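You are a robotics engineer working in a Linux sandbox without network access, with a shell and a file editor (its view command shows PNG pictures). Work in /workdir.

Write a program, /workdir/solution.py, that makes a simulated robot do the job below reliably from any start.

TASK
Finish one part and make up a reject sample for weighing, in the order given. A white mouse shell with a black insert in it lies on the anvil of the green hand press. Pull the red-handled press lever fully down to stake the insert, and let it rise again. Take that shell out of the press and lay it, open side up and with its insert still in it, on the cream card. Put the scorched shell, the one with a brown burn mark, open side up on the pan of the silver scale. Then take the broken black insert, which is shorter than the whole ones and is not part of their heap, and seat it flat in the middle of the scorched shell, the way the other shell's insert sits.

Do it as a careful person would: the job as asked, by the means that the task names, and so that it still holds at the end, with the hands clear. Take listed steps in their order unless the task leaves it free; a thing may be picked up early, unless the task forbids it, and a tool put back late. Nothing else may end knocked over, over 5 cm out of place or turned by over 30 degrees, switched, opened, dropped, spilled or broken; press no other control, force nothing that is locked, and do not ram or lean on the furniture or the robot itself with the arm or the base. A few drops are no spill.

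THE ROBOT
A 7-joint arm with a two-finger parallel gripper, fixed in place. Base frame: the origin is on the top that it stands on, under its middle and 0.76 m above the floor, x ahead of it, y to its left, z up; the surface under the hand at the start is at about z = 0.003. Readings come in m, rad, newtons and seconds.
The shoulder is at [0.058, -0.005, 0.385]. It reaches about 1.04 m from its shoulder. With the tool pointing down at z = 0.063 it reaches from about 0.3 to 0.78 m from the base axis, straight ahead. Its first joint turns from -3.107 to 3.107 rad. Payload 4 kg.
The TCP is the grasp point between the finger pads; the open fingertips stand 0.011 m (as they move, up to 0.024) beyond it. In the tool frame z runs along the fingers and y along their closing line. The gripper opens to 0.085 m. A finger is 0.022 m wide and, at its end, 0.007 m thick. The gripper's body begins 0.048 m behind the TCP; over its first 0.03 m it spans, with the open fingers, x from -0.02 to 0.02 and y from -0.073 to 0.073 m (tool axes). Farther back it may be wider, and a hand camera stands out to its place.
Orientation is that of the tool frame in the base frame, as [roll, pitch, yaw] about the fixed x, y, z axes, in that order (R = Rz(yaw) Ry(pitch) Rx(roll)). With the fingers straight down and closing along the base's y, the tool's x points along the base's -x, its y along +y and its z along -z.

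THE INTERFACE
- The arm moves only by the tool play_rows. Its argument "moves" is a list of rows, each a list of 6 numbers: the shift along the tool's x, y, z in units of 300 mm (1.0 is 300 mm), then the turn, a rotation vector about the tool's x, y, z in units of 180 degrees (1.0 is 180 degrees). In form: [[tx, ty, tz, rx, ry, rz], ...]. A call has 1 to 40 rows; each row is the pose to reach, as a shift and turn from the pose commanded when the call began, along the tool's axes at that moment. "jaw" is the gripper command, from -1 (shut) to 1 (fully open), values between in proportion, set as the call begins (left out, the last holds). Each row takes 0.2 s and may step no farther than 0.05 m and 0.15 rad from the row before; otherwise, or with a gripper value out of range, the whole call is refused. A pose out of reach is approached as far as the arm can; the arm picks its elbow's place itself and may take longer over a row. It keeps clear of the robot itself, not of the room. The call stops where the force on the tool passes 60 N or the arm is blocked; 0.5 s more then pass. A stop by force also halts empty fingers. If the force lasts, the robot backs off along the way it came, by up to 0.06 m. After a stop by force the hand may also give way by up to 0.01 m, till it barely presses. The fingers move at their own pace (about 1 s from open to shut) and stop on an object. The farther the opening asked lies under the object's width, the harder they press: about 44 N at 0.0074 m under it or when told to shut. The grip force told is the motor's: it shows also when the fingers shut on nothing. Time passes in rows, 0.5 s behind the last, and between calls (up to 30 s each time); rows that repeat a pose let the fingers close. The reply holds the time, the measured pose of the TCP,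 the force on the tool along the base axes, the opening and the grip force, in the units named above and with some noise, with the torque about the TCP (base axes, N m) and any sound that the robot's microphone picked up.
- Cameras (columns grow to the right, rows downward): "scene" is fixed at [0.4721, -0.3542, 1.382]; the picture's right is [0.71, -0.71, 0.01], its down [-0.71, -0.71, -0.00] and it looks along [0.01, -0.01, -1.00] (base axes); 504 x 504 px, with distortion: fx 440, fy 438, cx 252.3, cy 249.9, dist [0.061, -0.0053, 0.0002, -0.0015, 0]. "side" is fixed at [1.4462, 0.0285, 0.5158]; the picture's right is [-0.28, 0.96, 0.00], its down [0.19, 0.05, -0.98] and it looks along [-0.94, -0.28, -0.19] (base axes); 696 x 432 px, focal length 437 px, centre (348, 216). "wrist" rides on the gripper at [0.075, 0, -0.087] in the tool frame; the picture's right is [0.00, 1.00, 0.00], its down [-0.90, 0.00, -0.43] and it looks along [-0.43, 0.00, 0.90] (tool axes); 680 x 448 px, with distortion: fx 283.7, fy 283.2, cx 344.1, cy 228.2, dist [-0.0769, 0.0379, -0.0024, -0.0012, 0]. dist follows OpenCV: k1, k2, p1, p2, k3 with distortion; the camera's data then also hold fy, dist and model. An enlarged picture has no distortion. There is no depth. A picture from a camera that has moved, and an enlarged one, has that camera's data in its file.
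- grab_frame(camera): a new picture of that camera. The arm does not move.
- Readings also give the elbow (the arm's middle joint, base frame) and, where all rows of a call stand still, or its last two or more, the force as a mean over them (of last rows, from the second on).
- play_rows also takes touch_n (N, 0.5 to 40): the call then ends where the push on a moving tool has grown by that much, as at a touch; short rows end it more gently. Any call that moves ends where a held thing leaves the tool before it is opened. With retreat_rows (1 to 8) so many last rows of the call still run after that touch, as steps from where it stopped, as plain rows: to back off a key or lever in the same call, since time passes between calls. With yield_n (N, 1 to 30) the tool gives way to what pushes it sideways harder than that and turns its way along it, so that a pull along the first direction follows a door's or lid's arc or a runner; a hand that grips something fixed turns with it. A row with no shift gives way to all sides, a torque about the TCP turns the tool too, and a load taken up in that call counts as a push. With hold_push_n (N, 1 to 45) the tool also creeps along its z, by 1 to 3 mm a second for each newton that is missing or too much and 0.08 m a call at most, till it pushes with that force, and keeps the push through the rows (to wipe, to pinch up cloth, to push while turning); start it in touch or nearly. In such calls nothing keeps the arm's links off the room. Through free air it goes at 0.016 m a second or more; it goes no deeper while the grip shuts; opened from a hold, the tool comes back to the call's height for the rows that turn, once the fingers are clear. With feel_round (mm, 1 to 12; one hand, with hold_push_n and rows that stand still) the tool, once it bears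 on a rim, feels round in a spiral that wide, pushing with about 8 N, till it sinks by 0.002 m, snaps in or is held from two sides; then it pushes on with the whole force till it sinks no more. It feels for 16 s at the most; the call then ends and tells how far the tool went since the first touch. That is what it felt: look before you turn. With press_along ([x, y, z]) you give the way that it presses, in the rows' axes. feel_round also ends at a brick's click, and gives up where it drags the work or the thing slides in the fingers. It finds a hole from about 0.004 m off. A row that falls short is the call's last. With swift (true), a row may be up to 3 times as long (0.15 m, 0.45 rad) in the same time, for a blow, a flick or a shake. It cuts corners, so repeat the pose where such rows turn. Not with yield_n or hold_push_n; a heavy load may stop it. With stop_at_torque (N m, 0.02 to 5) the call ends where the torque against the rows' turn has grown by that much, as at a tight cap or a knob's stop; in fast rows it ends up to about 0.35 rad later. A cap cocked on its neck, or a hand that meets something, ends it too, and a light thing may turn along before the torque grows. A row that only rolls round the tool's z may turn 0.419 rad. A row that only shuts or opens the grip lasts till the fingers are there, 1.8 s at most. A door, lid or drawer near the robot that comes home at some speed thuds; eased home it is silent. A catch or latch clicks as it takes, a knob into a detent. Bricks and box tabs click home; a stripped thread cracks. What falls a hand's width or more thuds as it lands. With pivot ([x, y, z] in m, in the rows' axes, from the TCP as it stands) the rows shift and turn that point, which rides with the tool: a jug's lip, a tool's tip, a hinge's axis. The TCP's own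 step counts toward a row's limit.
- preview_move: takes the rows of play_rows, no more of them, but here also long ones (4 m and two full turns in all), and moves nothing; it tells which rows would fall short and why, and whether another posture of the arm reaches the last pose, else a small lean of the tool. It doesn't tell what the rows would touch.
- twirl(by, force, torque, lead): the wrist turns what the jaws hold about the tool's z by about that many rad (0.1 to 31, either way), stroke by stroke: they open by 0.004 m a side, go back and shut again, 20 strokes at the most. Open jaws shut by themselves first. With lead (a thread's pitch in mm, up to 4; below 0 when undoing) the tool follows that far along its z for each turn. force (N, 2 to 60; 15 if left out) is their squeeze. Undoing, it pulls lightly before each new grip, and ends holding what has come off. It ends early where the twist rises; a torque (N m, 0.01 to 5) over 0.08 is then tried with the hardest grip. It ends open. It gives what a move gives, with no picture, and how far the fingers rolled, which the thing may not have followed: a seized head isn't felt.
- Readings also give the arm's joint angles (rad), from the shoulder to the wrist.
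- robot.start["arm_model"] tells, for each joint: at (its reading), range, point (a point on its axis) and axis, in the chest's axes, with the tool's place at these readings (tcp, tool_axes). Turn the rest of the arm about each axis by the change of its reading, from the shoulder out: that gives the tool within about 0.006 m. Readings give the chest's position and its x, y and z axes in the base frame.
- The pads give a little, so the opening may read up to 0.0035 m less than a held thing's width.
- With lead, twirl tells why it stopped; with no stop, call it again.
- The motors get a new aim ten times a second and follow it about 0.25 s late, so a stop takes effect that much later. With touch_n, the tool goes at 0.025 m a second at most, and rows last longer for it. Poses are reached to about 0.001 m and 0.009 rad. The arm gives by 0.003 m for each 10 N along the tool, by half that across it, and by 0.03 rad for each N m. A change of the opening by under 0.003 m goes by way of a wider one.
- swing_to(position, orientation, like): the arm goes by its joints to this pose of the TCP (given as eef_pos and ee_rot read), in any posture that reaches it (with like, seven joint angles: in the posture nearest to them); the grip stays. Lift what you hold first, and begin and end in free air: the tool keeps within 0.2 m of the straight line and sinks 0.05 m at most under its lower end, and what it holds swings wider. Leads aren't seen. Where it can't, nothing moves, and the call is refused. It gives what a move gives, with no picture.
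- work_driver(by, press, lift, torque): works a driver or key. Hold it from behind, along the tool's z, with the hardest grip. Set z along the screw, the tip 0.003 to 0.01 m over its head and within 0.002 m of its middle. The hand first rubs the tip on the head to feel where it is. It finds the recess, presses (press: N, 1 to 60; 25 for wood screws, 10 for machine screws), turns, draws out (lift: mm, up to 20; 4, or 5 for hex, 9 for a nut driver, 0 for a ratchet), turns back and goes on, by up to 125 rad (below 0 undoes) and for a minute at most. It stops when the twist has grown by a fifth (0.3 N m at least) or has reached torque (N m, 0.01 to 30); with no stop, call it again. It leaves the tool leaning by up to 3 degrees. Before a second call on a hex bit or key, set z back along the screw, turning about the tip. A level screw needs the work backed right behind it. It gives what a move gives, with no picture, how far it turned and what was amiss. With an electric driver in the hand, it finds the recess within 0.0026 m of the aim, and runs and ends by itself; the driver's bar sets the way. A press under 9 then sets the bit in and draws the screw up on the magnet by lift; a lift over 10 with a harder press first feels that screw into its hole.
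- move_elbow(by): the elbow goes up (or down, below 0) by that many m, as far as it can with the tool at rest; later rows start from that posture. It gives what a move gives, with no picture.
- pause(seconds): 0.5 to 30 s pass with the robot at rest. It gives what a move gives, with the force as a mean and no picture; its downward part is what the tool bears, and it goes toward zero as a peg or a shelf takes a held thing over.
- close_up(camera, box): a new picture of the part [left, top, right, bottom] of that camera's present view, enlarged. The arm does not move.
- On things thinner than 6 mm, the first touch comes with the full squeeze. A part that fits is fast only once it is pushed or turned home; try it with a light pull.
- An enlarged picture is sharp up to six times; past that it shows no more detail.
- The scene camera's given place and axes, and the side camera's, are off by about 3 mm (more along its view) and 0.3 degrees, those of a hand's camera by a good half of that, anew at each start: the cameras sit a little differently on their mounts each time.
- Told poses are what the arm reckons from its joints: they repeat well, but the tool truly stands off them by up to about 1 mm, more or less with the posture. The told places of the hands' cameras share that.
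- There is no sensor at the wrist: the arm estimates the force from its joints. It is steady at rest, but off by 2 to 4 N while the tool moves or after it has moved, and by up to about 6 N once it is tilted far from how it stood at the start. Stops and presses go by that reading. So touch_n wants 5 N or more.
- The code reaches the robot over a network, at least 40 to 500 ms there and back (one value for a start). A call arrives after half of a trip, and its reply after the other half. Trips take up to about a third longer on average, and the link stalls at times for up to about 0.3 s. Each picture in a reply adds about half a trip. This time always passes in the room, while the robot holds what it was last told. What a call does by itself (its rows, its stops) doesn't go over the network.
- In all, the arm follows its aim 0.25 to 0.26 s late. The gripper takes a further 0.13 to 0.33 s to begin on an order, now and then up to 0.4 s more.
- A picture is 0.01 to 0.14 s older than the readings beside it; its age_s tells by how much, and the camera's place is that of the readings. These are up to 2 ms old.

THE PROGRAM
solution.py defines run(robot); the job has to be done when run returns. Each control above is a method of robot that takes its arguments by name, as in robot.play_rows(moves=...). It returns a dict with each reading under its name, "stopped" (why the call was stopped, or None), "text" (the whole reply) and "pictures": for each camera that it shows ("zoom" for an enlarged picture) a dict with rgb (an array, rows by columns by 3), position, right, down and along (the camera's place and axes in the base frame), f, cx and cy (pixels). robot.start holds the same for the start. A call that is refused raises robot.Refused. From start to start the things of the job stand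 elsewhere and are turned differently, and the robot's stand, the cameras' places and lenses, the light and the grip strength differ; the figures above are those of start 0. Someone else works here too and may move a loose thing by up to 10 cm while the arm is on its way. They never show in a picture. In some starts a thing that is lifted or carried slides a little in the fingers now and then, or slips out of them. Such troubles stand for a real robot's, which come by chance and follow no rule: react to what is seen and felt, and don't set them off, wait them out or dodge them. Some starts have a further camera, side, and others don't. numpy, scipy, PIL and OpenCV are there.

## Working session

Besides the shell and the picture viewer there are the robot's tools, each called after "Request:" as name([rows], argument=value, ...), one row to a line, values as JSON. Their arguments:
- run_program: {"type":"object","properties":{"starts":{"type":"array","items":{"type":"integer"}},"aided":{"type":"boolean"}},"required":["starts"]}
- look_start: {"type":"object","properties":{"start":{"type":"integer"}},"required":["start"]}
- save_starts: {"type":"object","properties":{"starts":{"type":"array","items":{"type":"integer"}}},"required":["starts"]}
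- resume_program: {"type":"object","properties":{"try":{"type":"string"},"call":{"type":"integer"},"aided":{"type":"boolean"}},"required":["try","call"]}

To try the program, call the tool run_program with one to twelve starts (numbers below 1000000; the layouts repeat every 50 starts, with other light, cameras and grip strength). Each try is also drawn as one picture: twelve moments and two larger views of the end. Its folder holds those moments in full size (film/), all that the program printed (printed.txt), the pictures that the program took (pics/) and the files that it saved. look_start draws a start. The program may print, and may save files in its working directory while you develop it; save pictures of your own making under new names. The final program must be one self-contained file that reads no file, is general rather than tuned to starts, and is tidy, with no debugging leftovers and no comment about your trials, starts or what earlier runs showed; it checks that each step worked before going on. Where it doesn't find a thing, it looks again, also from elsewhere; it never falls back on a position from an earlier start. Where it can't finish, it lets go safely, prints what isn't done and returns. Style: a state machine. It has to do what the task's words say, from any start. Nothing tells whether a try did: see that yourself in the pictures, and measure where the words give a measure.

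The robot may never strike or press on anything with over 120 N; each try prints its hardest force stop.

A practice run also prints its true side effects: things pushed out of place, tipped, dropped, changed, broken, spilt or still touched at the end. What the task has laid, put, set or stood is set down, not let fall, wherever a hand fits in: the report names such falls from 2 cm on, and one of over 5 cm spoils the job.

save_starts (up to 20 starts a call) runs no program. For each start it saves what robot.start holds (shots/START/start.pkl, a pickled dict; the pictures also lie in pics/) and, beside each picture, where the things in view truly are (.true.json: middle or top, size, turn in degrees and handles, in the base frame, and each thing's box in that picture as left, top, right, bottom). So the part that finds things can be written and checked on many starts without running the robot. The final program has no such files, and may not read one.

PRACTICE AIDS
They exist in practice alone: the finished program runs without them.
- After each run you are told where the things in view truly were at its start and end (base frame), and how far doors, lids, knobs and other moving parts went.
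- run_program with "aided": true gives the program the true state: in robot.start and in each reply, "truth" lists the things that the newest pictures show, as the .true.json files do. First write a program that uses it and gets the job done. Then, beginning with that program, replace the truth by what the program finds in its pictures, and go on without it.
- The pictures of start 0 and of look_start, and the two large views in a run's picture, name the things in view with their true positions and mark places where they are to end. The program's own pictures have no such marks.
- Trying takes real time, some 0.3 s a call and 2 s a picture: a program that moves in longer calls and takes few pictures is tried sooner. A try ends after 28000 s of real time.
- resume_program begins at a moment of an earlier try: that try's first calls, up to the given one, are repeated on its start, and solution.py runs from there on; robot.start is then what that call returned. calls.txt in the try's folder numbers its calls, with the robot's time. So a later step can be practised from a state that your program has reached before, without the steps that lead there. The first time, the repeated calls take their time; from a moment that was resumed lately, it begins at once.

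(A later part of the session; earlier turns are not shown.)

```bash
cd /workdir && cat src/b_vision.py
```

```text
# ---------------------------------------------------------------- pictures

LIGHTNESS, WARMTH, GREENNESS = range(3)


def tones(rgb):
    """Lightness, warmth and greenness, as logarithms, so that the light's strength and tint only add to them."""
    return np.log(np.float32(rgb) + 12) @ np.float32([[1 / 3, 1, -0.5], [1 / 3, 0, 1], [1 / 3, -1, -0.5]])


class View:
    """A picture and the camera that took it."""

    def __init__(self, picture):
        self.colours = tones(picture['rgb'])
        self.size = np.array(self.colours.shape[1::-1])
        self.eye = Pose(picture['position'], np.column_stack([picture[k] for k in ('right', 'down', 'along')]))
        self.focal = np.array([picture['f'], picture.get('fy', picture['f'])])
        self.centre = np.array([picture['cx'], picture['cy']]) - 0.5
        self.lens = np.zeros(5) if picture.get('dist') is None else np.array(picture['dist'])

    def pixels(self, points):
        seen = (np.asarray(points) - self.eye.p) @ self.eye.R
        x, y = np.moveaxis(np.clip(seen[..., :2] / np.maximum(seen[..., 2:], 1e-4), -1.6, 1.6), -1, 0)
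        k1, k2, p1, p2, k3 = self.lens
        r = x * x + y * y
        bulge = 1 + r * (k1 + r * (k2 + r * k3))
        bent = [x * bulge + 2 * p1 * x * y + p2 * (r + 2 * x * x), y * bulge + 2 * p2 * x * y + p1 * (r + 2 * y * y)]
        return np.stack(bent, -1) * self.focal + self.centre

    def shows(self, points):
        pixels = self.pixels(points)
        return np.all((pixels >= 0) & (pixels <= self.size - 1), axis=-1)

    def point_at(self, pixel, height):
        """Where the pixel's ray meets that height."""
        slopes = cv2.undistortPoints(((pixel - self.centre) / self.focal).reshape(1, 1, 2), np.eye(3), self.lens)
        ray = self.eye.R @ np.append(slopes, 1)
        return self.eye.p + ray * (height - self.eye.p[2]) / ray[2]

    def grain(self, point):
        """The size of a pixel at that point."""
        return max(0.02, (point - self.eye.p) @ self.eye.R[:, 2]) / self.focal[0]

    def blurred(self, length, point):
        return cv2.GaussianBlur(self.colours, (0, 0), float(np.clip(length / self.grain(point), 0.4, 30)))

    def read(self, points, image=None):
        """The colours at an array of points."""
        pixels = self.pixels(points).astype(np.float32)
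        found = cv2.remap(self.colours if image is None else image, pixels.reshape(-1, pixels.shape[-2], 2), None,
                          cv2.INTER_LINEAR, borderMode=cv2.BORDER_REPLICATE)
        return found.reshape(*pixels.shape[:-1], -1)

    def plan(self, frame, reach, cell):
        """A square of the frame's x-y plane as a map, and the points of its cells."""
        points = frame(lattice(reach, cell))
        return self.read(points, self.blurred(0.4 * cell, frame.p)), points


def lattice(reach, cell):
    count = int(np.ceil(reach / cell))
    x, y = np.meshgrid(*[np.arange(-count, count + 1) * cell] * 2)
    return np.stack([x, y, 0 * x], -1)


# ---------------------------------------------------------------- what the things look like (corners in mm)

def box(x0, y0, x1, y1, z=0.0, rounding=0.0):
    arcs = [(x1 - rounding, y1 - rounding), (x0 + rounding, y1 - rounding), (x0 + rounding, y0 + rounding),
            (x1 - rounding, y0 + rounding)]
    turns = np.linspace(0, np.pi / 2, 5) if rounding else [0.0]
    return np.array([[x, y, z] + rounding * level(k * np.pi / 2 + a) for k, (x, y) in enumerate(arcs) for a in turns])


def disc(x, y, radius, z=0.0):
    return np.array([[x, y, z] + radius * level(a) for a in np.arange(12) * np.pi / 6])


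def rod(a, b):
    a, b = np.append(a, 3.2), np.append(b, 3.2)
    side = np.cross(UP, unit(b - a)) * 0.9
    return np.array([a - side, b - side, b + side, a + side]), 2


def sheet(corners, z):
    return np.array([[x, y, z] for x, y in corners])


def both_sides(corners):
    """A ring of corners from those on its left half."""
    return np.vstack([corners, np.array(corners)[::-1] * [1, -1, 1]])


def mirrored(parts):
    return [(corners * [-1, 1, 1], depth) for corners, depth in parts]


class Look:
    """How a thing stands out from its ground: the ground's colour, the weight of each tone, and the tones' step inward."""

    def __init__(self, ground, weights=(1, 1, 1), inward=None):
        self.ground, self.weights = ground, np.float32(weights)
        self.inward = None if inward is None else np.float32(inward)


class Shape:
    """A thing's patches of colour, to spot it by, and its outlines, to measure it by."""

    def __init__(self, patches, outlines, look, cell, margin, extent=None, depths=None, ignored=()):
        self.patches = [(corners / 1000, colour) for corners, colour in patches]
        self.look, self.cell, self.margin = look, cell / 1000, margin / 1000
        self.extent = np.vstack(outlines if extent is None else extent) / 1000
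        self.ignored = [corners / 1000 for corners in ignored]
        self.radius = np.linalg.norm(self.extent[:, :2], axis=1).max()
        edges, rings = [], [np.float32(corners[:, :2]) for corners in outlines]
        for corners, ring, depth in zip(outlines, rings, depths or itertools.repeat(0)):
            outward = np.sign(cv2.contourArea(ring, oriented=True))
            for a, b in zip(corners, np.roll(corners, -1, axis=0)):
                normal = outward * unit(np.cross(b - a, UP))
                for point in np.linspace(a, b, 2 * int(np.ceil(np.linalg.norm(b - a) / cell)) + 1)[1::2]:
                    beside = tuple((point + 0.4 * normal)[:2].tolist())
                    if all(cv2.pointPolygonTest(other, beside, False) < 0 for other in rings):
                        edges.append([point / 1000, normal, UP * depth / 1000])
        self.points, self.normals, self.depths = np.swapaxes(edges, 0, 1)
        self.height = (self.points - self.depths / 2)[:, 2].mean()

    def silhouette(self, eye):
        """The edge points as seen from a place in the shape's frame: the near walls end at their foot."""
        near = ((eye - self.points) * self.normals).sum(axis=1) > 0
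        return self.points - self.depths * near[:, None]

    def gap(self, pose, points):
        """How far the points lie outside the outline, if that is convex, seen from above; below zero inside."""
        inner = pose.inverse()(points)[..., None, :]
        return ((inner - self.points) * self.normals).sum(axis=-1).max(axis=-1)

    def stamp(self, yaw):
        """The thing drawn from above at that turn, and the part of the drawing that counts."""
        count, fine = int(np.ceil((self.radius + self.margin) / self.cell)), 4

        def cells(corners):
            return np.int32(np.round((corners @ turn(UP * yaw)[:2].T / self.cell + count + 0.5) * fine - 0.5))

        side = 2 * count + 1
        drawing = np.full((side * fine, side * fine, 3), self.look.ground, np.float32)
        for corners, colour in self.patches:
            cv2.fillPoly(drawing, [cells(corners)], colour)
        mask, hull = np.zeros(drawing.shape[:2], np.float32), cv2.convexHull(cells(self.extent))
        cv2.polylines(cv2.fillPoly(mask, [hull], 1), [hull], True, 1, int(2 * fine * self.margin / self.cell))
        for corners in self.ignored:
            cv2.fillPoly(mask, [cells(corners)], 0)
        drawing, mask = (cv2.resize(a, (side, side), interpolation=cv2.INTER_AREA) for a in (tones(drawing), mask))
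        return cv2.GaussianBlur(drawing, (0, 0), 0.5) * self.look.weights, mask / mask.sum()


GREEN, DARK, PALE, BLACK = (45, 105, 80), (35, 42, 48), (200, 203, 208), (22, 22, 24)
BRIGHTER = Look(DARK, inward=(1, 0, 0))

RIM = both_sides([(63, 13, 22), (43, 34, 26), (6.5, 39.5, 28), (-37, 35, 26), (-63, 13, 23)])
BURN = [(sheet([(4, -39), (43, -34), (63, -13), (63, 13), (43, 34), (14, 38), (10, 0)], 0), (165, 120, 65)),
        (sheet([(35, -35), (43, -34), (63, -13), (63, 13), (44, 33), (44, 20), (33, 5), (32, -20)], 0), (55, 38, 32))]
FLOOR_AND_SLOTS = [box(-36, -22, 33, 20), box(33, -4, 57, 4), box(47, -18, 56, -10), box(47, 10, 56, 18)]
SCORCHED = {ground: Shape([(RIM, (180, 182, 186))] + BURN, [RIM], Look(ground), cell=3, margin=8, ignored=FLOOR_AND_SLOTS)
            for ground in (GREEN, PALE, DARK)}
SHELL = SCORCHED[GREEN]
# The burn's warm colour alone: it shows also where the black fingers hide a part of the shell.
BURN_MARK = Shape([(RIM, PALE)] + BURN, [RIM], Look(PALE, weights=(0, 1, 0)), cell=3, margin=8, ignored=FLOOR_AND_SLOTS)
POCKET = Shape([], [both_sides([(35, 8, 0), (18, 18, 0), (-18, 18, 0), (-35, 8, 0)])], Look(PALE), cell=6, margin=0)
FLOOR, LEDGE, RIM_TOP = 0.002, 0.005, 0.026
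PINS = np.array([[0.007, 0.0109, 0.007], [-0.007, 0.0109, 0.007]])

# The insert's frame is the shell's when it is seated, raised to the shell's floor.
# Each part is an outline on its top, and its thickness.
SPINE = [(sheet([(-12, 13.8), (12, 13.8), (13.3, 11.7), (6.5, 9.1), (-6.5, 9.1), (-13.3, 11.7)], 4), 4)]
INNER_KEY = [(sheet([(1, -6.2), (10.4, -5.9), (12.4, -13.1), (1, -13.9)], 2.6), 1.6), rod((1.7, 10), (2.3, -7)),
             rod((5.7, 10), (8.7, -7))]
OUTER_KEY = [(sheet([(-27.3, -6.1), (-18.8, -12.8), (-14.1, -6.2), (-22, -0.9)], 2.6), 1.6), rod((-8.6, 10.5), (-15.6, -5.8)),
             rod((-12.4, 11.3), (-23.1, -2.2)), (disc(-17.4, 5.2, 1.7, 3.2), 2)]
COMMON_PARTS = SPINE + INNER_KEY + mirrored(INNER_KEY) + OUTER_KEY
WHOLE_PARTS = COMMON_PARTS + mirrored(OUTER_KEY)
BROKEN_PARTS = COMMON_PARTS + [rod((12.3, 11.5), (13.9, 7.2))]
# Its gloss mirrors the lamps, and its walls mirror the table: on green only its colourless top is plain.
INSERT_LOOKS = [Look(GREEN, weights=(0.1, 0.5, 1.5), inward=(-0.1, 0.5, -1.5)),
                Look(PALE, weights=(1, 0.3, 0.3), inward=(-1, 0, 0)),
                Look(DARK, weights=(0.5, 1.5, 0.5), inward=(-0.5, 1.5, 0))]


def insert_shapes(parts):
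    outlines, extent = [corners for corners, _ in parts], [corners for corners, _ in WHOLE_PARTS]
    return {look.ground: Shape([(corners, BLACK) for corners in outlines], outlines, look, cell=1.3, margin=4, extent=extent,
                               depths=[depth * (look.ground != GREEN) for _, depth in parts]) for look in INSERT_LOOKS}


WHOLE, BROKEN, OVERTURNED = map(insert_shapes, (WHOLE_PARTS, BROKEN_PARTS, mirrored(BROKEN_PARTS)))

CARD_FACE = box(-63.5, -38, 63.5, 38)
CARD = Shape([(CARD_FACE, (235, 235, 225))], [CARD_FACE], BRIGHTER, cell=4, margin=10)
CARD_TOP = 0.004

SCALE_FACE = box(-84, -127, 84, 92, rounding=18)
SCALE = Shape([(SCALE_FACE, PALE), (box(-30, -116, 30, -92), (130, 160, 140)), (disc(56, -103, 9), (55, 55, 55))],
              [SCALE_FACE], BRIGHTER, cell=5, margin=10)
PAN_TOP, SCALE_BACK = 0.021, 0.092

# The pale strips on the sides of the wide open fingers; their frame is given in the tool's.
STRIPS_AT = Pose([0.011, 0, 0], np.array([[0, 0, 1], [0, -1, 0], [1, 0, 0]]))
STRIP_FACES = [box(-25.5, 44.4, 9, 49.7), box(-25.5, -49.7, 9, -44.4)]
STRIPS = Shape([(face, PALE) for face in STRIP_FACES], STRIP_FACES, BRIGHTER, cell=1.3, margin=2)

# The press's frame lies on the table under the lever's pivot, x along the pivot and y toward the column.
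PIVOT = np.array([0.0, 0.0, 0.275])
LEVER_LENGTH, LEVER_LEAN = 0.205, deg(16.3)
HANDLE_AT = PIVOT + LEVER_LENGTH * np.array([0, -np.sin(LEVER_LEAN), np.cos(LEVER_LEAN)])
HANDLE_FACE = box(-28.2, -11, 37.8, 11, rounding=8)
HANDLE = Shape([(HANDLE_FACE, (180, 40, 38))], [HANDLE_FACE], Look(PALE, (0.2, 1, 1), (0, 0.5, -0.5)), cell=2, margin=8)
PRESS_GREEN = (90, 140, 85)
PRESS_MARKS = [(disc(-80, 102.5, 14, 400), PALE), (box(-114, -23, -63, -12, 360, 5), PALE),
               (disc(-80, 102.5, 24, 400), PRESS_GREEN), (box(-92, 22, -62, 55, 320, 10), PRESS_GREEN),
               (np.linspace((0, -12, 316), (0, -43, 422), 8), BLACK)]
ON_ANVIL = Pose.flat([-0.077, -0.035, 0.115], deg(-18.3))


# ---------------------------------------------------------------- finding and measuring

SLIDING, SHIFTING, FREE = np.array([1, 1, 0, 0, 0, 1]), np.array([1, 1, 1, 0, 0, 0]), np.ones(6)
ALL_ROUND = np.arange(48) * np.pi / 24


def spot(view, shape, near, reach, turns=ALL_ROUND, count=1):
    """The poses in the plane of near, and within reach of it, at which the picture looks most like the shape.

    Returns them as (likeness, pose), the best first.
    """
    lift = near.R[:, 2] * shape.height
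    plan, points = view.plan(near.shifted(lift), reach + shape.radius + shape.margin, shape.cell)
    plan = (plan - plan.mean(axis=(0, 1))) * shape.look.weights
    layers, power, likeness = cv2.split(plan), (plan ** 2).sum(axis=2), []
    for yaw in turns:
        drawing, mask = shape.stamp(yaw)
        drawing -= np.tensordot(mask, drawing)
        sums = [cv2.matchTemplate(layer, mask, cv2.TM_CCORR) for layer in layers]
        scatter = cv2.matchTemplate(power, mask, cv2.TM_CCORR) - sum(s * s for s in sums)
        shared = cv2.matchTemplate(plan, drawing * mask[..., None], cv2.TM_CCORR)
        likeness.append(shared / np.sqrt((np.maximum(scatter, 0) + 0.01) * np.tensordot(mask, drawing ** 2).sum()))
    likeness, edge = np.array(likeness), len(mask) // 2
    points = points[edge:-edge, edge:-edge]
    best = np.where(view.shows(points), likeness.max(axis=0), 0)
    peaks = sorted(map(tuple, np.argwhere(best == ndimage.maximum_filter(best, edge))), key=lambda cell: -best[cell])
    return [(float(best[i, j]), Pose(points[i, j] - lift, near.R @ turn(UP * turns[likeness[:, i, j].argmax()])))
            for i, j in peaks[:count]]


def contrast(view, image, look, points, normals, width):
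    """How plainly an edge shows at each of the points, from -1 to 1."""
    step = view.read(points - normals * width, image) - view.read(points + normals * width, image)
    step = np.sqrt(step ** 2 @ np.float32([1, 0.3, 0.3])) if look.inward is None else step @ look.inward
    return step / (np.abs(step) + 0.2) * view.shows(points)


def fit(views, shape, pose, slack, freedom=SLIDING):
    """Moves the shape from a pose that is off by about slack till its edges lie on those in the views.

    Returns the pose and the share of the edges that show there.
    """
    chance = np.random.default_rng(0)
    finest = max(shape.cell / 5, *(view.grain(pose.p) for view in views))
    for width in np.geomspace(max(slack, finest), finest, 5):
        images = [view.blurred(0.7 * width, pose.p) for view in views]
        for stride in (1.0, 0.8, 0.6, 0.4, 0.25, 0.15):
            steps = chance.normal(size=(60, 6)) * freedom * width * stride
            steps[0] = 0
            steps[:, 3:] *= 1.5 / shape.radius
            shown = []
            for view, image in zip(views, images):
                arms = shape.silhouette(pose.inverse()(view.eye.p))
                points = pose(arms + steps[:, None, :3] + np.cross(steps[:, None, 3:], arms))
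                shown.append(contrast(view, image, shape.look, points, shape.normals @ pose.R.T, width))
            shown = np.hstack(shown)
            best = shown.mean(axis=1).argmax()
            pose = pose @ Pose(steps[best, :3], turn(steps[best, 3:]))
    return pose, float((shown[best] > 0.2).mean())


def find_press(view):
    """The press's pose, from its red handle and the parts round it, or None."""
    colours = view.blurred(0, view.eye.p)
    blobs, count = ndimage.label((colours[..., GREENNESS] < -0.36) & (colours[..., WARMTH] > 0.75))
    marks = np.vstack([corners for corners, _ in PRESS_MARKS]) / 1000
    wanted = tones([colour for corners, colour in PRESS_MARKS for _ in corners])
    wanted -= wanted.mean(axis=0)
    best, likeliest = None, 0.6
    for blob in range(1, count + 1):
        cells = np.argwhere(blobs == blob)[:, ::-1]
        handle = view.point_at(cells.mean(axis=0), HANDLE_AT[2])
        if not (view.shows(handle) and 2e-4 < len(cells) * view.grain(handle) ** 2 < 2.5e-3):
            continue
        poses = [Pose.flat(handle, yaw) @ Pose.flat(-HANDLE_AT, 0) for yaw in deg(np.arange(0, 360, 0.5))]
        seen = view.read(np.array([pose(marks) for pose in poses]), view.blurred(0.002, handle))
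        seen -= seen.mean(axis=1, keepdims=True)
        likeness = (seen * wanted).sum(axis=(1, 2)) / np.sqrt(((seen ** 2).sum(axis=(1, 2)) + 0.5) * (wanted ** 2).sum())
        if likeness.max() > likeliest:
            best, likeliest = poses[likeness.argmax()], likeness.max()
    return best


def find_pins(view, shell):
    """The shell's pose by its two pins, each a bright dot in a darker ring when seen from above; or None."""
    radius = np.linalg.norm(lattice(0.0008, 0.0001), axis=2)
    dot, ring = radius < 0.0004, (radius > 0.00055) & (radius < 0.00081)
    found = []
    for pin in PINS:
        plan, points = view.plan(shell @ Pose.flat(pin, 0), 0.004, 0.0001)
        answer = cv2.filter2D(plan[..., LIGHTNESS], -1, dot / dot.sum() - ring / ring.sum())
        if answer.max() < 0.03:
            return None
        found.append(points.reshape(-1, 3)[answer.argmax()])
    if abs(apart(*found) - apart(*PINS)) > 0.0005:
        return None
    return Pose.flat(np.mean(found, axis=0), bearing(found[0] - found[1])) @ Pose.flat(-PINS.mean(axis=0), 0)


def black_patch(view, near, allowed, ground):
    """The points of the largest black patch among the allowed ones, if it is nearly as large as an insert; or None."""
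    cell = 0.0005
    plan, points = view.plan(near, 0.07, cell)
    region = allowed(points)
    plan = plan - np.median(plan[region & (plan[..., LIGHTNESS] > np.median(plan[region][:, LIGHTNESS]))], axis=0)
    lightness, warmth, greenness = np.moveaxis(plan, -1, 0)
    if ground == GREEN:
        black = region & (lightness + greenness < -0.55)
    else:
        black = region & (lightness < -0.6) & (np.abs(warmth) < 0.15) & (greenness < 0.2)
    patches, count = ndimage.label(ndimage.binary_opening(ndimage.binary_closing(ndimage.binary_opening(black), iterations=5), iterations=4))
    patch = max((patches == k for k in range(1, count + 1)), key=np.sum, default=black)
    DBG('patch', patch.sum() * cell ** 2 * 1e6)
    return points[patch] if patch.sum() * cell ** 2 > 2e-4 else None
```

```bash
cd /workdir && sed -n 1,360p src/c_job.py
```

```text
class Eyes:
    """Takes pictures; those of the hand's camera are placed by the arm's own readings."""

    def __init__(self, robot, arm):
        self.robot, self.arm = robot, arm
        self.cameras = {name: View(picture) for name, picture in robot.start['pictures'].items()}
        self.mount = arm.pose.inverse() @ self.cameras['wrist'].eye

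    def place(self, camera, view):
        if camera == 'wrist':
            view.eye = self.arm.pose @ self.mount
        return view

    def look(self, camera='wrist'):
        self.arm.settle()
        return self.place(camera, View(self.robot.grab_frame(camera=camera)['pictures'][camera]))

    def close_up(self, point, size, camera='wrist'):
        """An enlarged picture of a patch of that size round the point."""
        self.arm.settle()
        whole = self.place(camera, self.cameras[camera])
        half = np.minimum(max(10, size / 2 / whole.grain(point)), whole.size / 2)
        middle = np.clip(whole.pixels(point), half, whole.size - half)
        corners = [int(corner) for corner in (*(middle - half), *(middle + half))]
        return self.place(camera, View(self.robot.close_up(camera=camera, box=corners)['pictures']['zoom']))

    def calibrate(self):
        """Corrects the hand camera's place by where it sees the open fingers."""
        view, told = self.look(), self.arm.pose @ STRIPS_AT
        seen, share = fit([view], STRIPS, spot(view, STRIPS, told, 0.006, [0])[0][1], 0.002, SHIFTING)
        if share > 0.8 and np.linalg.norm(seen.p - told.p) < 0.009:
            self.mount = self.mount.shifted((told.p - seen.p) @ self.arm.pose.R)


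# ---------------------------------------------------------------- the hand's poses

PRESS_BALLS = np.vstack([balls([-0.08, 0.10, 0.03], [-0.08, 0.10, 0.38], 0.04, 9),
                         balls([-0.078, 0.06, 0.23], [-0.078, -0.025, 0.23], 0.04, 4),
                         balls([-0.078, 0.06, 0.29], [-0.078, -0.025, 0.29], 0.04, 4), [[-0.078, -0.03, 0.355, 0.045]],
                         balls([-0.077, -0.035, 0.02], [-0.077, -0.035, 0.11], 0.06, 3),
                         balls(PIVOT - [0.04, 0, 0], PIVOT, 0.025, 2), balls(PIVOT, [0, -0.062, 0.495], 0.016, 9)])


def on_lever(press, angle, lean=0.4):
    """The tool round the handle when the lever is pulled by that angle; it leans from the pivot's line to spare reach."""
    out, along = np.array([0, -np.sin(LEVER_LEAN + angle), np.cos(LEVER_LEAN + angle)]), np.array([1.0, 0, 0])
    tool = press @ Pose(PIVOT + out * LEVER_LENGTH, np.column_stack([out, np.cross(along, out), along]))
    return Pose(tool.p, turn(lean * np.cross(tool.R[:, 2], unit(tool.p - SHOULDER))) @ tool.R)


def viewpoint(point, heading, dip, distance):
    """The tool's pose at which its camera looks at the point."""
    tool = Pose.pointing(point, heading, dip + np.arctan2(CAMERA_LOOKS[0], CAMERA_LOOKS[2]))
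    return tool.shifted(-tool.R @ (CAMERA_LOOKS * distance + CAMERA_AT))


def upright_over(point, yaw):
    """The upright tool's pose at which its camera stands straight over the point."""
    tool = Pose.pointing(point + UP * 0.16, yaw, np.pi / 2)
    return tool.shifted(-tool.R @ CAMERA_AT)


def slanting(point, heading, pitch):
    """The straddling tool's pose at which the lowest ends of its fingertips stand on both sides of the point."""
    tool = Pose.pointing(point, heading, pitch)
    return tool.shifted(-tool.R @ [-HALF_FINGER * np.sign(tool.R[2, 0].round(3)), 0, tip_reach(STRADDLE)])


def finger_points(opening):
    """Points on both fingers, in the tool's frame; a finger thickens from its tip on."""
    return np.array([(x, side * (opening / 2 + share * (0.007 + 0.3 * back)), tip_reach(opening) - back)
                     for x in np.linspace(-HALF_FINGER, HALF_FINGER, 9) for side in (1, -1) for share in (0, 0.5, 1)
                     for back in (0, 0.004, 0.012, 0.024)])


def span(tool, opening, outline, margin=0.0):
    """Where the part of the outline between the pads, widened by the margin, begins and ends along the closing line."""
    across, along, deep = tool.inverse()(outline).T
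    along = along[(np.abs(across) < HALF_FINGER + margin) & (deep < tip_reach(opening) + margin)]
    return np.array([along.min(), along.max()]) if len(along) else np.zeros(2)


def looseness(tool, opening, outline):
    """How much narrower a grip gets where the thing turns, slides or lies lower: that is how it would squirt out."""
    frame = Pose.flat(tool.p, bearing(tool.R[:, 1]))
    widths = np.array([np.ptp(span(frame @ wobble @ frame.inverse() @ tool, opening, outline)) for wobble in WOBBLES])
    return np.clip(np.ptp(span(tool, opening, outline)) - widths, 0, 0.004).sum()


def pinch(rim, heading, slope, lean=0, roll=1):
    """The tool's pose, in the shell's frame, with its fingers on both sides of the wall under that point of the rim."""
    tool = Pose.pointing(np.array(rim) / 1000, deg(heading), deg(slope), roll * np.pi / 2).backed(-0.013)
    return Pose(tool.p, tool.R @ turn([0, deg(lean) * roll, 0])).backed(tip_reach(0))


PRESS_PINCH = pinch((-50.5, -22.2, 24.5), 53, 65, lean=20)
WALLS = [((-49.5, -23.2, 24.5), 53, 65), ((52.5, -23.2, 24), 132, 60), ((-8, -37.5, 25), 84, 70)]
PINCHES = [pinch(np.multiply(rim, (1, side, 1)), heading * side, slope, roll=roll)
           for rim, heading, slope in WALLS for side in (1, -1) for roll in (1, -1)]

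INSERT_WIDTH, STRADDLE, SQUEEZE = 0.0277, 0.040, 0.0072
FOOTPRINT = disc(0, 0, 0.028)
WOBBLES = [Pose.flat(np.array(shift) / 1000, swivel) for k in (1, -1, 2, -2)
           for shift, swivel in (((0, 0, 0), 0.12 * k), ((0, 1.5 * k, 0), 0), ((0, 2.5 * k, 0), 0), ((0, 0, 1.2 + 0.4 * k), 0))]
PROBES = 0.0009 * np.array([(0, 0, 0), (1, 0, 0), (-1, 0, 0), (0, 1, 0), (0, -1, 0), (1, 1, 0), (-1, -1, 0), (1, -1, 0),
                            (-1, 1, 0), (2, 0, 0), (-2, 0, 0)])

Sighting = collections.namedtuple('Sighting', 'likeness pose shape')
Kind = collections.namedtuple('Kind', 'name forms least decoys')
Load = collections.namedtuple('Load', 'kind hold')
Grip = collections.namedtuple('Grip', 'cost tool opening width')
MAT_TOP = 0.003
GROUNDS = {GREEN: 0.0, DARK: MAT_TOP, PALE: PAN_TOP}
THE_SCALE = Kind('scale', [(SCALE, PAN_TOP)], 0.72, {})
THE_CARD = Kind('card', [(CARD, CARD_TOP)], 0.78, {})
THE_PART = Kind('finished part', [(WHOLE[PALE], CARD_TOP + FLOOR)], 0.55, {})
THE_SHELL = Kind('scorched shell', [(SCORCHED[ground], height) for ground, height in GROUNDS.items()], 0.66, {})
THE_INSERT = Kind('broken insert', [(shapes[ground], height) for shapes in (BROKEN, OVERTURNED) for ground, height in GROUNDS.items()],
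                  0.48, WHOLE)

by_likeness = operator.attrgetter('likeness')


def measured(views, shape, pose, freedom=SLIDING):
    """The shape fitted to the views; its likeness is the share of its edges that show."""
    pose, share = fit(views, shape, pose, 1.2 * shape.cell, freedom)
    return Sighting(share, pose, shape)


def insert_in(shell, above, aslant):
    """The broken insert as it lies in the shell, either side up and tilted any way; None if it doesn't show."""
    share, pose, shape = max((measured([above], shapes[PALE], guess) for shapes in (BROKEN, OVERTURNED)
                              for _, guess in spot(above, shapes[PALE], shell.raised(FLOOR), 0.035, count=2)), key=by_likeness)
    if share < 0.45:
        return None
    return max((measured([above, aslant], shape, pose.raised(height), FREE) for height in (0, 0.003, 0.006)), key=by_likeness)


# ---------------------------------------------------------------- the job

STEPS = ('staking the insert', 'laying the part on the card', 'putting the scorched shell on the scale',
         'seating the broken insert', 'the last check')
MOST_TRIES = 14


class Job:
    """A state machine: each state does one step, checks it, and returns the next state."""

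    def __init__(self, robot):
        self.arm = Arm(robot)
        self.eyes = Eyes(robot, self.arm)
        self.press = self.scale = self.card = self.part = self.shell = self.insert = self.outline = None
        self.staked = False
        self.load = None
        self.places = {}
        self.grips = []
        self.views = collections.deque(maxlen=6)
        self.tries = collections.Counter()
        self.steps_done = 0

    def run(self):
        after_trouble = {self.stake: self.survey, self.lay_part: self.check_part, self.weigh_shell: self.check_shell}
        after_trouble.update(dict.fromkeys((self.find_insert, self.seat_insert, self.fetch_insert, self.lay_aside, self.turn_over), self.check_insert))
        state = self.survey
        while state and self.tries[state] < MOST_TRIES:
            self.tries[state] += 1
            try:
                state = state()
            except Trouble as trouble:
                print(f'{state.__name__}: {trouble}')
                self.stand_clear()
                state = after_trouble.get(state, state)
        self.stand_clear()
        print('Not done: ' + ', '.join(STEPS[self.steps_done:]) if state else 'Done.')

    def take_on(self, kind, pose):
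        """Notes that the hand holds the thing at that pose."""
        self.load = Load(kind, pose.inverse() @ self.arm.pose)

    def let_go(self, opening):
        if self.load:
            self.places[self.load.kind.name] = (self.arm.pose @ self.load.hold.inverse()).p * [1, 1, 0]
        self.load = None
        self.arm.grip(opening)

    def stand_clear(self):
        """Sets down what the hand holds, and draws back."""
        arm = self.arm
        try:
            if self.load and arm.now['grip_force'] > 5 and arm.opening > 0.001:
                arm.touch(arm.aim.raised(-0.16), step=0.005)
        except Trouble as trouble:
            print(trouble)
        self.let_go(arm.opening + 0.008)
        arm.move(arm.aim.backed(0.06), step=0.015)
        arm.move(arm.aim.backed(0.03), opening=FULL_OPENING)

    # ------------------------------------------------------------ looking for things

    def vantages(self):
        """Names cameras to search with, moving the arm out of the way and to new lookouts in between."""
        yield 'scene'
        middle = bearing(self.scale.p) if self.scale else 0.0
        for heading in middle + np.array([1.3, 0.5, -0.4, -1.2]):
            self.arm.prepare([(0, [Pose.pointing(level(heading) * 0.38 + UP * 0.56, heading, deg(80))])])
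            yield from ('scene', 'wrist')

    def over_scale(self, point, margin=0.0):
        return self.scale is not None and SCALE.gap(self.scale, np.array([*point[:2], PAN_TOP])) < margin

    def sightings(self, view, kind, near, reach):
        """Where the view shows a thing of that kind within reach of a point, the likeliest first."""
        found = []
        for shape, height in kind.forms:
            for likeness, pose in spot(view, shape, Pose.flat([*near[:2], height], 0), reach, count=3):
                supported = kind is THE_SCALE or self.over_scale(pose.p) == (height == PAN_TOP)
                if likeness < kind.least or not supported:
                    continue
                if not kind.decoys or likeness > spot(view, kind.decoys[shape.look.ground], pose, 0.012)[0][0]:
                    found.append(Sighting(likeness, pose, shape))
        return sorted(found, key=lambda sighting: -sighting.likeness)

    def likely_places(self, kind):
        """Where to look for a thing: where it last was, then wherever it shows from afar."""
        if kind.name in self.places:
            yield self.places[kind.name]
        near = self.places.get(kind.name, self.scale([0, 0.2, 0]) if self.scale else self.press.p * 0.7)
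        tiles = sorted((near + step for step in lattice(0.28 if kind is THE_PART else 0.84, 0.28).reshape(-1, 3)),
                       key=lambda tile: apart(tile, near))
        for camera in self.vantages():
            view = self.eyes.look(camera)
            if view.grain(near) < 1.3 * kind.forms[0][0].cell:
                found = self.sightings(view, kind, near, 0.6)
            else:
                found = []
                for tile in tiles:
                    if view.shows(tile) and 0.15 < apart(tile, (0, 0)) < 1.0 and not (found and found[0].likeness > 0.65):
                        found += self.sightings(self.eyes.close_up(tile, 0.38, camera), kind, tile, 0.15)
                        found.sort(key=lambda sighting: -sighting.likeness)
            yield from (sighting.pose.p for sighting in found[:2])

    def look_down(self, point, distance):
        self.arm.prepare([(abs(swerve), [viewpoint(point, bearing(point) + swerve, np.pi / 2, distance)])
                          for swerve in (0, 0.5, -0.5, 1, -1)])
        self.views.append(self.eyes.look())
        return self.views[-1]

    def measure(self, kind, place):
        """Looks down on the place and measures the thing there, or near there; None if it isn't there."""
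        radius = kind.forms[0][0].radius
        distance = 0.17 + radius
        for _ in range(2):
            view = self.look_down(place, distance)
            if kind is THE_INSERT:
                view = self.eyes.close_up(place, 0.28)
            found = next((sighting for sighting in self.sightings(view, kind, place, 0.13) if kind is not THE_INSERT
                          or measured([view], sighting.shape, sighting.pose).likeness > 0.52), None)
            if not found:
                return None
            place, off = found.pose.p, apart(found.pose.p, place)
            if off < 0.04:
                view = self.eyes.close_up(place, 2.6 * radius)
                fitted = [(likeness, measured([view], shape, pose)) for likeness, pose, shape in self.sightings(view, kind, place, 0.012)]
                if fitted:
                    self.places[kind.name] = place
                    return max(fitted, key=lambda pair: pair[0] + pair[1].likeness)[1]
        return None

    def still_there(self, kind, shell):
        """Whether a look from where the hand is shows the shell of that kind at that pose."""
        self.views.append(self.eyes.look())
        shape, pose = (BURN_MARK, shell) if kind is THE_SHELL else (WHOLE[PALE], shell.raised(FLOOR))
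        likeness, seen = spot(self.views[-1], shape, pose, 0.03, deg(np.arange(-40, 41, 10)))[0]
        return likeness > 0.5 and apart(seen.p, pose.p) < 0.014 and abs(wrap(seen.yaw - pose.yaw)) < deg(35)

    def locate(self, kind):
        for place in self.likely_places(kind):
            sighting = self.measure(kind, place)
            if sighting:
                return sighting
        raise Trouble(f'the {kind.name} is not to be found')

    # ------------------------------------------------------------ the press

    def survey(self):
        for camera in self.vantages():
            press = find_press(self.eyes.look(camera))
            if press:
                self.set_press(press)
                return self.stake
        raise Trouble('the press is not to be found')

    def set_press(self, press):
        self.press = press
        self.arm.linkage.obstacles = np.column_stack([press(PRESS_BALLS[:, :3]), PRESS_BALLS[:, 3]])

    def handle_offset(self):
        """How far the raised handle stands from where it is thought to be."""
        view, tool = self.eyes.look(), on_lever(self.press, 0, lean=0)
        likeness, handle = spot(view, HANDLE, tool @ Pose([0, 0, 0], turn([np.pi, 0, 0])), 0.04, [0])[0]
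        if likeness < 0.6:
            raise Trouble('the handle is not up')
        return view.point_at(view.pixels(fit([view], HANDLE, handle, HANDLE.cell)[0].p), tool.p[2]) - tool.p

    def stake(self):
        arm = self.arm

        def arc(first, last, step):
            return [on_lever(self.press, deg(angle)) for angle in np.linspace(first, last, 2 + int(abs(last - first) / step))]

        arm.prepare([(0, [on_lever(self.press, 0).backed(0.13)] + arc(0, 110, 10))], with_hand=False)
        self.eyes.calibrate()
        self.set_press(self.press.shifted(self.handle_offset()))
        if not self.staked:
            arm.go(on_lever(self.press, 0).backed(0.06))
            arm.go(on_lever(self.press, 0), touch_n=10)
            arm.grip(0.036)
            stop = arm.move(*arc(0, 96, 4))
            if not stop:
                stop = arm.move(*arc(98, 120, 2), touch_n=25)
                arm.move(arm.aim, rest=10, hold_push_n=35, press_along=[0, 1, 0])
            _, back, up = self.press.inverse()(arm.pose.p) - PIVOT
            angle = np.degrees(np.arctan2(-back, up) - LEVER_LEAN)
            self.staked = bool(stop) and angle > 101
            arm.move(*arc(angle, 0, 4))
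            arm.grip(FULL_OPENING)
            arm.go(on_lever(self.press, 0).backed(0.13))
            if not self.staked:
                raise Trouble('the lever did not come fully down')
            self.handle_offset()
        self.steps_done = 1
        return self.check_part

    # ------------------------------------------------------------ the two shells

    def part_on_anvil(self):
        """The part's pose by its insert, or None if the anvil is bare."""
        seat = (self.press @ ON_ANVIL).raised(FLOOR)
        self.arm.prepare([(abs(swerve), [viewpoint(seat.p, seat.yaw + swerve, deg(50), 0.28)]) for swerve in (0, 0.15, -0.15)])
        view = self.eyes.close_up(seat.p, 0.14)
        likeness, pose = spot(view, WHOLE[PALE], seat, 0.03, ALL_ROUND[np.cos(ALL_ROUND) > 0.7])[0]
        return fit([view], WHOLE[PALE], pose, 0.0015)[0].raised(-FLOOR) if likeness > THE_PART.least else None

    def card_shows(self, view):
        """Whether the card's corners show where they were; the part may cover the rest."""
        corners = CARD_FACE / 1000
        inside, outside = (view.read(self.card(corners + np.sign(corners) * by), view.blurred(0.002, self.card.p))[:, LIGHTNESS]
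                           for by in (-0.007, 0.012))
        return np.sum(inside - np.median(outside) > 0.5) >= 3

    def check_part(self):
        if self.scale is None:
            self.scale = self.locate(THE_SCALE).pose
        if self.card is None or not self.card_shows(self.look_down(self.card.p, 0.24)):
            self.card = self.locate(THE_CARD).pose
        anvil = self.press @ ON_ANVIL
        if apart(self.places.get(THE_PART.name, anvil.p), anvil.p) < 0.06:
            self.part = self.part_on_anvil()
```

```bash
cd /workdir && sed -n 360,700p src/c_job.py
```

```text
            self.part = self.part_on_anvil()
            if self.part:
                return self.lay_part
            self.places[THE_PART.name] = anvil([-0.14, 0, 0]) * [1, 1, 0]
        self.part = self.locate(THE_PART).pose.raised(-FLOOR)
        if np.any(np.abs(self.card.inverse()(self.part.p)[:2]) > (0.018, 0.012)):
            return self.lay_part
        self.steps_done = 2
        return self.check_shell

    def carry_shell(self, kind, shell, choices, with_hand=True):
        """Pinches a shell's wall and sets it down; each choice is the poses from the pinch to the place."""
        arm = self.arm
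        _, near, at, *way, place, clear = arm.prepare(
            [(cost, [poses[0].backed(0.13), poses[0].backed(0.04), *poses, poses[-1].backed(0.06)]) for cost, poses in choices], with_hand)
        arm.go(near, opening=0.018)
        if not self.still_there(kind, shell):
            raise Trouble(f'the {kind.name} has moved')
        if arm.touch(at, step=0.01) and np.linalg.norm(arm.pose.p - at.p) > 0.005:
            raise Trouble('the fingers met something')
        arm.grip(0)
        if not 0.0012 < arm.opening < 0.006:
            raise Trouble('the fingers did not get the wall')
        self.take_on(kind, shell)
        arm.go(*way, step=0.02)
        arm.touch(place.raised(-0.008))
        self.let_go(0.012)
        arm.go(clear, step=0.015)
        arm.go(clear.raised(0.04), opening=FULL_OPENING)

    def moves_across(self, shell, places, height):
        """The ways to take a shell that lies in the open to one of the (cost, pose) places."""
        choices = []
        for (cost, place), hold in itertools.product(places, PINCHES):
            at, to = shell @ hold, place @ hold
            cost += 0.15 * sum(abs(wrap(bearing(tool.R[:, 2]) - bearing(tool.p))) for tool in (at, to))
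            cost += 0.2 * abs(wrap(place.yaw - shell.yaw))
            choices.append((cost, [at, at.raised(height - shell.p[2]), to.raised(height - place.p[2]), to.raised(0.008), to]))
        return choices

    def lay_part(self):
        part, card = self.part, self.card
        yaw = part.yaw + wrap(2 * (card.yaw - part.yaw)) / 2
        places = [(5 * abs(swerve), Pose.flat(card.p, yaw + swerve)) for swerve in (0, 0.12, 0.25)]
        if part.p[2] < ON_ANVIL.p[2] / 2:
            self.carry_shell(THE_PART, part, self.moves_across(part, places, 0.016 if apart(part.p, card.p) < 0.04 else 0.045))
        else:
            at = part @ PRESS_PINCH
            out = [at, at.raised(0.003), at.shifted(UP * 0.003 - level(part.yaw) * 0.14)]
            self.carry_shell(THE_PART, part, [(cost, out + [place.raised(height) @ PRESS_PINCH for height in (0.05, 0.012, 0)])
                                              for cost, place in places], with_hand=False)
        return self.check_part

    def check_shell(self):
        self.scale = self.locate(THE_SCALE).pose
        self.shell = self.locate(THE_SHELL).pose
        if apart(self.shell.p, self.scale.p) > 0.015:
            return self.weigh_shell
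        self.steps_done = 3
        return self.check_insert

    def weigh_shell(self):
        places = [(abs(swerve), self.scale @ Pose.flat([0, 0, 0], end + swerve)) for end in (0, np.pi)
                  for swerve in (0, 0.4, -0.4, 0.8, -0.8)]
        self.carry_shell(THE_SHELL, self.shell, self.moves_across(self.shell, places, PAN_TOP + 0.011))
        return self.check_shell

    # ------------------------------------------------------------ the broken insert

    def hold_on_insert(self):
        """The upright tool's pose in the insert's frame; of its two ways round, the one that suits the shell."""
        return Pose.pointing(UP * tip_reach(STRADDLE), np.pi * (np.cos(self.shell.yaw - bearing(self.shell.p)) < 0), np.pi / 2)

    def check_insert(self):
        self.views.clear()
        heading = (self.shell @ self.hold_on_insert()).yaw
        _, over = self.arm.prepare([(0, [upright_over(self.shell.p + level(heading) * beyond, heading) for beyond in (0.06, 0)])])
        if not self.still_there(THE_SHELL, self.shell):
            return self.check_shell
        aslant = self.eyes.close_up(self.shell.p, 0.11)
        self.arm.go(over)
        above = self.eyes.close_up(self.shell.p, 0.13)
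        inside = insert_in(self.shell, above, aslant)
        if inside:
            lie = self.shell.raised(FLOOR).inverse() @ inside.pose
            DBG('inside', inside.likeness, inside.shape is BROKEN[PALE], lie)
            if (inside.shape is BROKEN[PALE] and apart(lie.p, (0, 0)) < 0.004 and abs(lie.yaw) < deg(10) and lie.p[2] < 0.0017
                    and lie.R[2, 2] > np.cos(deg(6))):
                self.steps_done = 4
                return self.review
            self.outline = inside.pose(inside.shape.points)
            return self.fetch_insert
        self.outline = black_patch(above, self.shell.raised(0.008), lambda points: SHELL.gap(self.shell, points) < -0.002, PALE)
        if self.outline is not None:
            return self.fetch_insert
        pins = find_pins(self.eyes.close_up(self.shell(PINS.mean(axis=0)), 0.035), self.shell)
        if pins is None:
            print('the pins do not show')
            return self.check_shell
        self.shell = pins
        return self.find_insert

    def leaning_insert(self, place):
        """The insert's outline, if it leans against the scale's back near that place."""
        along, back, _ = self.scale.inverse()(place)
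        if abs(along) > 0.1 or abs(back - SCALE_BACK) > 0.04:
            return None
        strip = self.scale @ Pose.flat([np.clip(along, -0.05, 0.05), SCALE_BACK + 0.017, -PAN_TOP / 2], 0)
        self.look_down(strip([0, -0.015, 0]), 0.2)
        patch = black_patch(self.eyes.close_up(strip.p, 0.12), strip,
                            lambda points: np.all(np.abs(strip.inverse()(points)[..., :2]) < (0.04, 0.015), axis=-1), GREEN)
        return None if patch is None else patch * [1, 1, 0] + UP * 0.003

    def find_insert(self):
        last = self.places.get(THE_INSERT.name)
        self.insert = None if last is None else self.measure(THE_INSERT, last)
        if last is not None and not self.insert:
            self.outline = self.leaning_insert(last)
            if self.outline is not None:
                return self.fetch_insert
        self.insert = _, insert, shape = self.insert or self.locate(THE_INSERT)
        self.outline = insert(shape.points)
        if shape in OVERTURNED.values():
            return self.turn_over if self.in_the_open(insert.p) else self.fetch_insert
        tool = insert @ self.hold_on_insert()
        return self.seat_insert if self.resting(tool, STRADDLE).p[2] < tool.p[2] + 0.001 else self.fetch_insert

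    def ground_under(self, points):
        """How high the scale and the scorched shell stand at the points."""
        inner, gap = self.shell.inverse()(points), SHELL.gap(self.shell, points)
        on_pin = np.linalg.norm(inner[..., None, :2] - PINS[:, :2], axis=-1).min(axis=-1) < 0.003
        heights = np.select([on_pin, POCKET.gap(self.shell, points) < -0.001, gap < 0.003],
                            [PINS[0, 2], FLOOR, np.clip(RIM_TOP + 1.5 * gap, LEDGE, RIM_TOP)], 0.0)
        return heights + PAN_TOP * (SCALE.gap(self.scale, points) < 0.002)

    def resting(self, tool, opening):
        """The tool raised or lowered till its fingers just rest on what is under them."""
        points = tool(finger_points(opening))
        return tool.raised((self.ground_under(points) - points[:, 2]).max())

    def bare(self, points):
        """Which of the points have shown as plain green table."""
        return np.any([(view.read(points, view.blurred(0.003, self.scale.p))[..., GREENNESS] > 0.22) & view.shows(points)
                       for view in self.views], axis=0)

    def in_the_open(self, point):
        return self.bare(point * [1, 1, 0] + disc(0, 0, 0.045)).all()

    def low_way(self, start, goal, winding=0):
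        """Poses of the insert from where it lies to over the goal, always as low as what is under it allows."""
        gate = goal.p if self.over_scale(start.p) == self.over_scale(goal.p) else self.scale([0, 0.125, 0])
        swivel = wrap(goal.yaw - start.yaw) + winding
        stops = [Pose.flat(start.p + (gate - start.p) * share, start.yaw + swivel * share) for share in (0.25, 0.5, 0.75, 1)]
        way = [start] + in_steps(start, stops + [goal], 0.008, 0.1)
        feet = np.array([pose.p * [1, 1, 0] + FOOTPRINT for pose in way])
        scale_gap, shell_gap = SCALE.gap(self.scale, feet), SHELL.gap(self.shell, feet)
        known = self.bare(feet) | (scale_gap < 0.03) | (np.linalg.norm(feet[..., :2] - start.p[:2], axis=2) < 0.04)
        under = np.select([shell_gap < 0.001, scale_gap < 0.001, known], [PAN_TOP + RIM_TOP, PAN_TOP, 0.0], 0.042)
        heights = ndimage.maximum_filter1d(under.max(axis=1), 3) + 0.007
        return [Pose([*pose.p[:2], height], pose.R) for pose, height in zip(way, heights)]

    def grip_insert(self, at, opening, width, lift):
        """Lowers the fingers on both sides of the insert, as far as its ground lets them, and grips it."""
        arm = self.arm
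        arm.go(at.raised(0.045), opening=opening)
        arm.touch(at.raised(-0.008), step=0.005)
        depth = arm.pose.p[2] - at.p[2]
        DBG('depth', depth * 1000)
        if depth > 0.012:
            raise Trouble('the fingers met something')
        arm.go(Pose([*at.p[:2], arm.pose.p[2] + lift], at.R))
        arm.grip(width - SQUEEZE)
        if arm.opening < width - SQUEEZE + 0.002:
            raise Trouble('the fingers did not get the insert')

    def take_insert(self):
        """Grips the insert across its spine; returns its way to the seat."""
        arm, hold, (_, insert, shape) = self.arm, self.hold_on_insert(), self.insert
        self.views.append(self.eyes.look('scene'))
        ways = [self.low_way(insert, self.shell, winding) for winding in (0, 2 * np.pi, -2 * np.pi)
                if abs(wrap(self.shell.yaw - insert.yaw) + winding) < 5.9]
        choices = [(0.01 * len(way), [upright_over(insert.p, (insert @ hold).yaw), insert @ hold] + [pose @ hold for pose in way[::3]])
                   for way in ways]
        chosen = arm.prepare(choices)
        share, insert, _ = measured([self.eyes.close_up(insert.p, 0.07)], shape, insert)
        if share < 0.6:
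            raise Trouble('the insert has moved')
        self.grip_insert(insert @ hold, STRADDLE, INSERT_WIDTH, 0.0015)
        DBG('vertical', arm.pose.inverse() @ insert)
        self.take_on(THE_INSERT, insert)
        return next(way for way, (_, poses) in zip(ways, choices) if poses is chosen)

    def seen_in_hand(self):
        """The insert's pose between the fingers, or None if it sits far from how it was gripped."""
        expected = self.arm.pose @ self.load.hold.inverse()
        view = self.eyes.close_up(expected.p, 0.06)
        likeness, pose = spot(view, BROKEN[PALE], expected, 0.007, deg(np.arange(-12, 13, 4)))[0]
        seen = measured([view], BROKEN[PALE], pose).pose
        slide = np.linalg.norm(seen(PINS) - expected(PINS), axis=1).max()
        DBG('in hand', self.arm.pose.inverse() @ seen, likeness, slide * 1000)
        return seen if likeness > 0.45 and slide < 0.0012 + 0.0004 * self.tries[self.lay_aside] else None

    def seat_insert(self):
        arm, seat = self.arm, self.shell.raised(FLOOR)
        way = self.take_insert()
        if abs(arm.opening - INSERT_WIDTH) > 0.002:
            return self.lay_aside
        hold = Pose(UP * self.load.hold.p[2], self.hold_on_insert().R)
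        near = 1 + next(k for k, pose in enumerate(way) if apart(pose.p, seat.p) < 0.075)
        arm.go(*[pose @ hold for pose in way[:near]])
        if near > 1 and not self.still_there(THE_SHELL, self.shell):
            return self.lay_aside
        arm.go(*[pose @ hold for pose in way[near - 1:]])
        if arm.touch(seat.raised(0.012) @ hold, step=0.005):
            return self.lay_aside
        seen = self.seen_in_hand()
        if seen is None:
            return self.lay_aside
        self.take_on(THE_INSERT, seen)
        for probe in PROBES:
            target = seat @ Pose.flat(probe, 0) @ self.load.hold
            arm.come_down_on(target.raised(0.0072))
            arm.touch(target.raised(-0.002), step=0.0016)
            DBG('probe', probe * 1000, seat.inverse() @ arm.pose @ self.load.hold.inverse(), arm.pose.p[2])
            if arm.pose.p[2] - target.p[2] < 0.0036:
                self.let_go(arm.opening + 0.005)
                arm.go(arm.aim.raised(0.045), step=0.01)
                arm.grip(FULL_OPENING)
                return self.check_insert
        return self.lay_aside

    def grip_on(self, outline, tool):
        """The grip that the fingers get when they come down near that pose, or None."""
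        opening = 0.0
        for _ in range(3):
            ends = span(tool, STRADDLE, outline, 0.001)
            if abs(ends.mean()) < 0.001 and abs(np.ptp(ends) + 0.005 - opening) < 0.002:
                tool = max((self.resting(tool, opening - less) for less in (0, 0.006)), key=lambda pose: pose.p[2])
                width = np.ptp(span(tool, opening, outline))
                cost = 150 * (looseness(tool, opening, outline) + np.ptp(ends) - width) + 0.6 * abs(tool.R[2, 0])
                return Grip(cost, tool, opening, width) if width > 0.02 else None
            opening = np.ptp(ends) + 0.005
            if not 0.025 < opening < 0.06:
                return None
            tool = self.resting(tool.shifted(tool.R[:, 1] * ends.mean()), opening)
        return None

    def grips_on(self, outline):
        """Distinct grips on the outline, upright or slanting, the best first."""
        under = np.append(outline.mean(axis=0)[:2], outline[:, 2].min() - 0.003)
        grips = filter(None, (self.grip_on(outline, slanting(under + level(heading) * aside, heading, deg(pitch)))
                              for heading in ALL_ROUND[:24] for aside in np.linspace(-0.02, 0.02, 17) for pitch in (90, 60, 120)))
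        distinct = []
        for grip in sorted(grips, key=operator.attrgetter('cost')):
            if all(np.linalg.norm(turn_between(grip.tool.R, other.tool.R)) > 0.3 for other in distinct):
                distinct.append(grip)
        return distinct

    def fetch_insert(self):
        """Takes the insert out of a tight place, by whatever grip fits there."""
        grips = self.grips_on(self.outline)
        for grip in grips[:4]: DBG('grip', grip.cost, self.shell.inverse() @ grip.tool, grip.opening, grip.width)
        tools = [(grip.cost + self.tried_grips(grip) + 0.2 * (tool.R[2, 0] < -0.1), tool, grip) for grip in grips[:6]
                 for tool in (grip.tool, grip.tool @ Pose.flat([0, 0, 0], np.pi))]
        _, at, _ = self.arm.prepare([(5 * cost, [tool.raised(0.08), tool, tool.shifted(self.scale.R[:, 1] * 0.05 + UP * 0.03)])
                                     for cost, tool, _ in tools])
        grip = next(grip for _, tool, grip in tools if tool is at)
        DBG('grip chosen', grip.cost)
        self.grips.append(grip)
        self.grip_insert(at, grip.opening, grip.width, 0)
        middle = self.outline.mean(axis=0)
        self.take_on(THE_INSERT, Pose.flat([*middle[:2], at(finger_points(grip.opening))[:, 2].min()], 0))
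        shape, pose = (SHELL, self.shell) if self.over_scale(middle, -0.005) else (SCALE, self.scale)
        if shape is SCALE or middle[2] < PAN_TOP + LEDGE and POCKET.gap(self.shell, middle) > 0.008:
            # Their edges jut out: it has to come out from under them before it can rise.
            outward = max(map(level, ALL_ROUND), key=lambda way: shape.gap(pose, middle + way * 0.025))
            self.arm.go(self.arm.aim.shifted(outward * 0.025 + UP * 0.001), step=0.008)
        return self.lay_aside

    def tried_grips(self, grip):
        """How often a grip like this one has been tried."""
        return sum(apart(grip.tool.p, old.tool.p) < 0.004 and np.linalg.norm(turn_between(grip.tool.R, old.tool.R)) < 0.2
                   for old in self.grips)

    def lay_aside(self):
        """Lays the held insert on the open table behind the scale."""
        arm, hold = self.arm, self.load.hold
        start = arm.aim @ hold.inverse()
        spots = self.scale(np.array([(0, 0.165, -PAN_TOP), (0.08, 0.165, -PAN_TOP), (-0.08, 0.165, -PAN_TOP), (0, 0.24, -PAN_TOP)]))
        goal = Pose.flat(max(spots, key=self.in_the_open), start.yaw)
        arm.go(*[pose @ hold for pose in self.low_way(start, goal)])
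        arm.touch(goal.raised(-0.01) @ hold)
        self.let_go(arm.opening + 0.008)
        arm.go(arm.aim.raised(0.06), step=0.015)
        arm.grip(FULL_OPENING)
        return self.check_insert

    def turn_over(self):
        """Grips the overturned insert at a slant, stands it on its end leaning over, and lets it lie down."""
        arm, (_, insert, shape) = self.arm, self.insert
        self.views.append(self.eyes.look('scene'))
        choices = []
        for end, swerve in itertools.product((0, np.pi), ALL_ROUND[::4]):
            heading, last_heading = insert.yaw + end, insert.yaw + end + wrap(swerve)
            at = slanting(insert.p, heading, deg(128))
            down = Pose.pointing(insert.p + UP * 0.062, last_heading, deg(24))
            under_hand = Pose.flat(insert.p, last_heading)([(-x, y, 0) for x in (0.06, 0.1, 0.14, 0.18) for y in (-0.04, 0, 0.04)])
            choices.append((0.3 * abs(wrap(swerve)) + 3 * np.mean(~self.bare(under_hand)),
                            [at.raised(0.06), at, at.raised(0.02), Pose.pointing(down.p, last_heading, np.pi / 2), down]))
        _, at, *way = arm.prepare(choices)
        if spot(self.eyes.look(), shape, insert, 0.004, [0])[0][0] < 0.4:
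            raise Trouble('the insert has moved')
        self.grip_insert(at, STRADDLE, INSERT_WIDTH, 0.0008)
        self.take_on(THE_INSERT, insert)
        arm.go(*way, step=0.02)
        arm.touch(way[-1].raised(-0.06), step=0.004)
        self.let_go(0.05)
        arm.go(arm.aim.raised(0.1), step=0.02)
        arm.grip(FULL_OPENING)
        return self.check_insert

    def review(self):
        """A last look at the card and the scale, from clear above them."""
        self.look_down((self.card.p + self.scale.p) / 2, 0.33)
        if self.card_shows(self.views[-1]) and self.still_there(THE_PART, self.part) and self.still_there(THE_SHELL, self.shell):
            return None
        return self.check_part


def run(robot):
    Job(robot).run()
```

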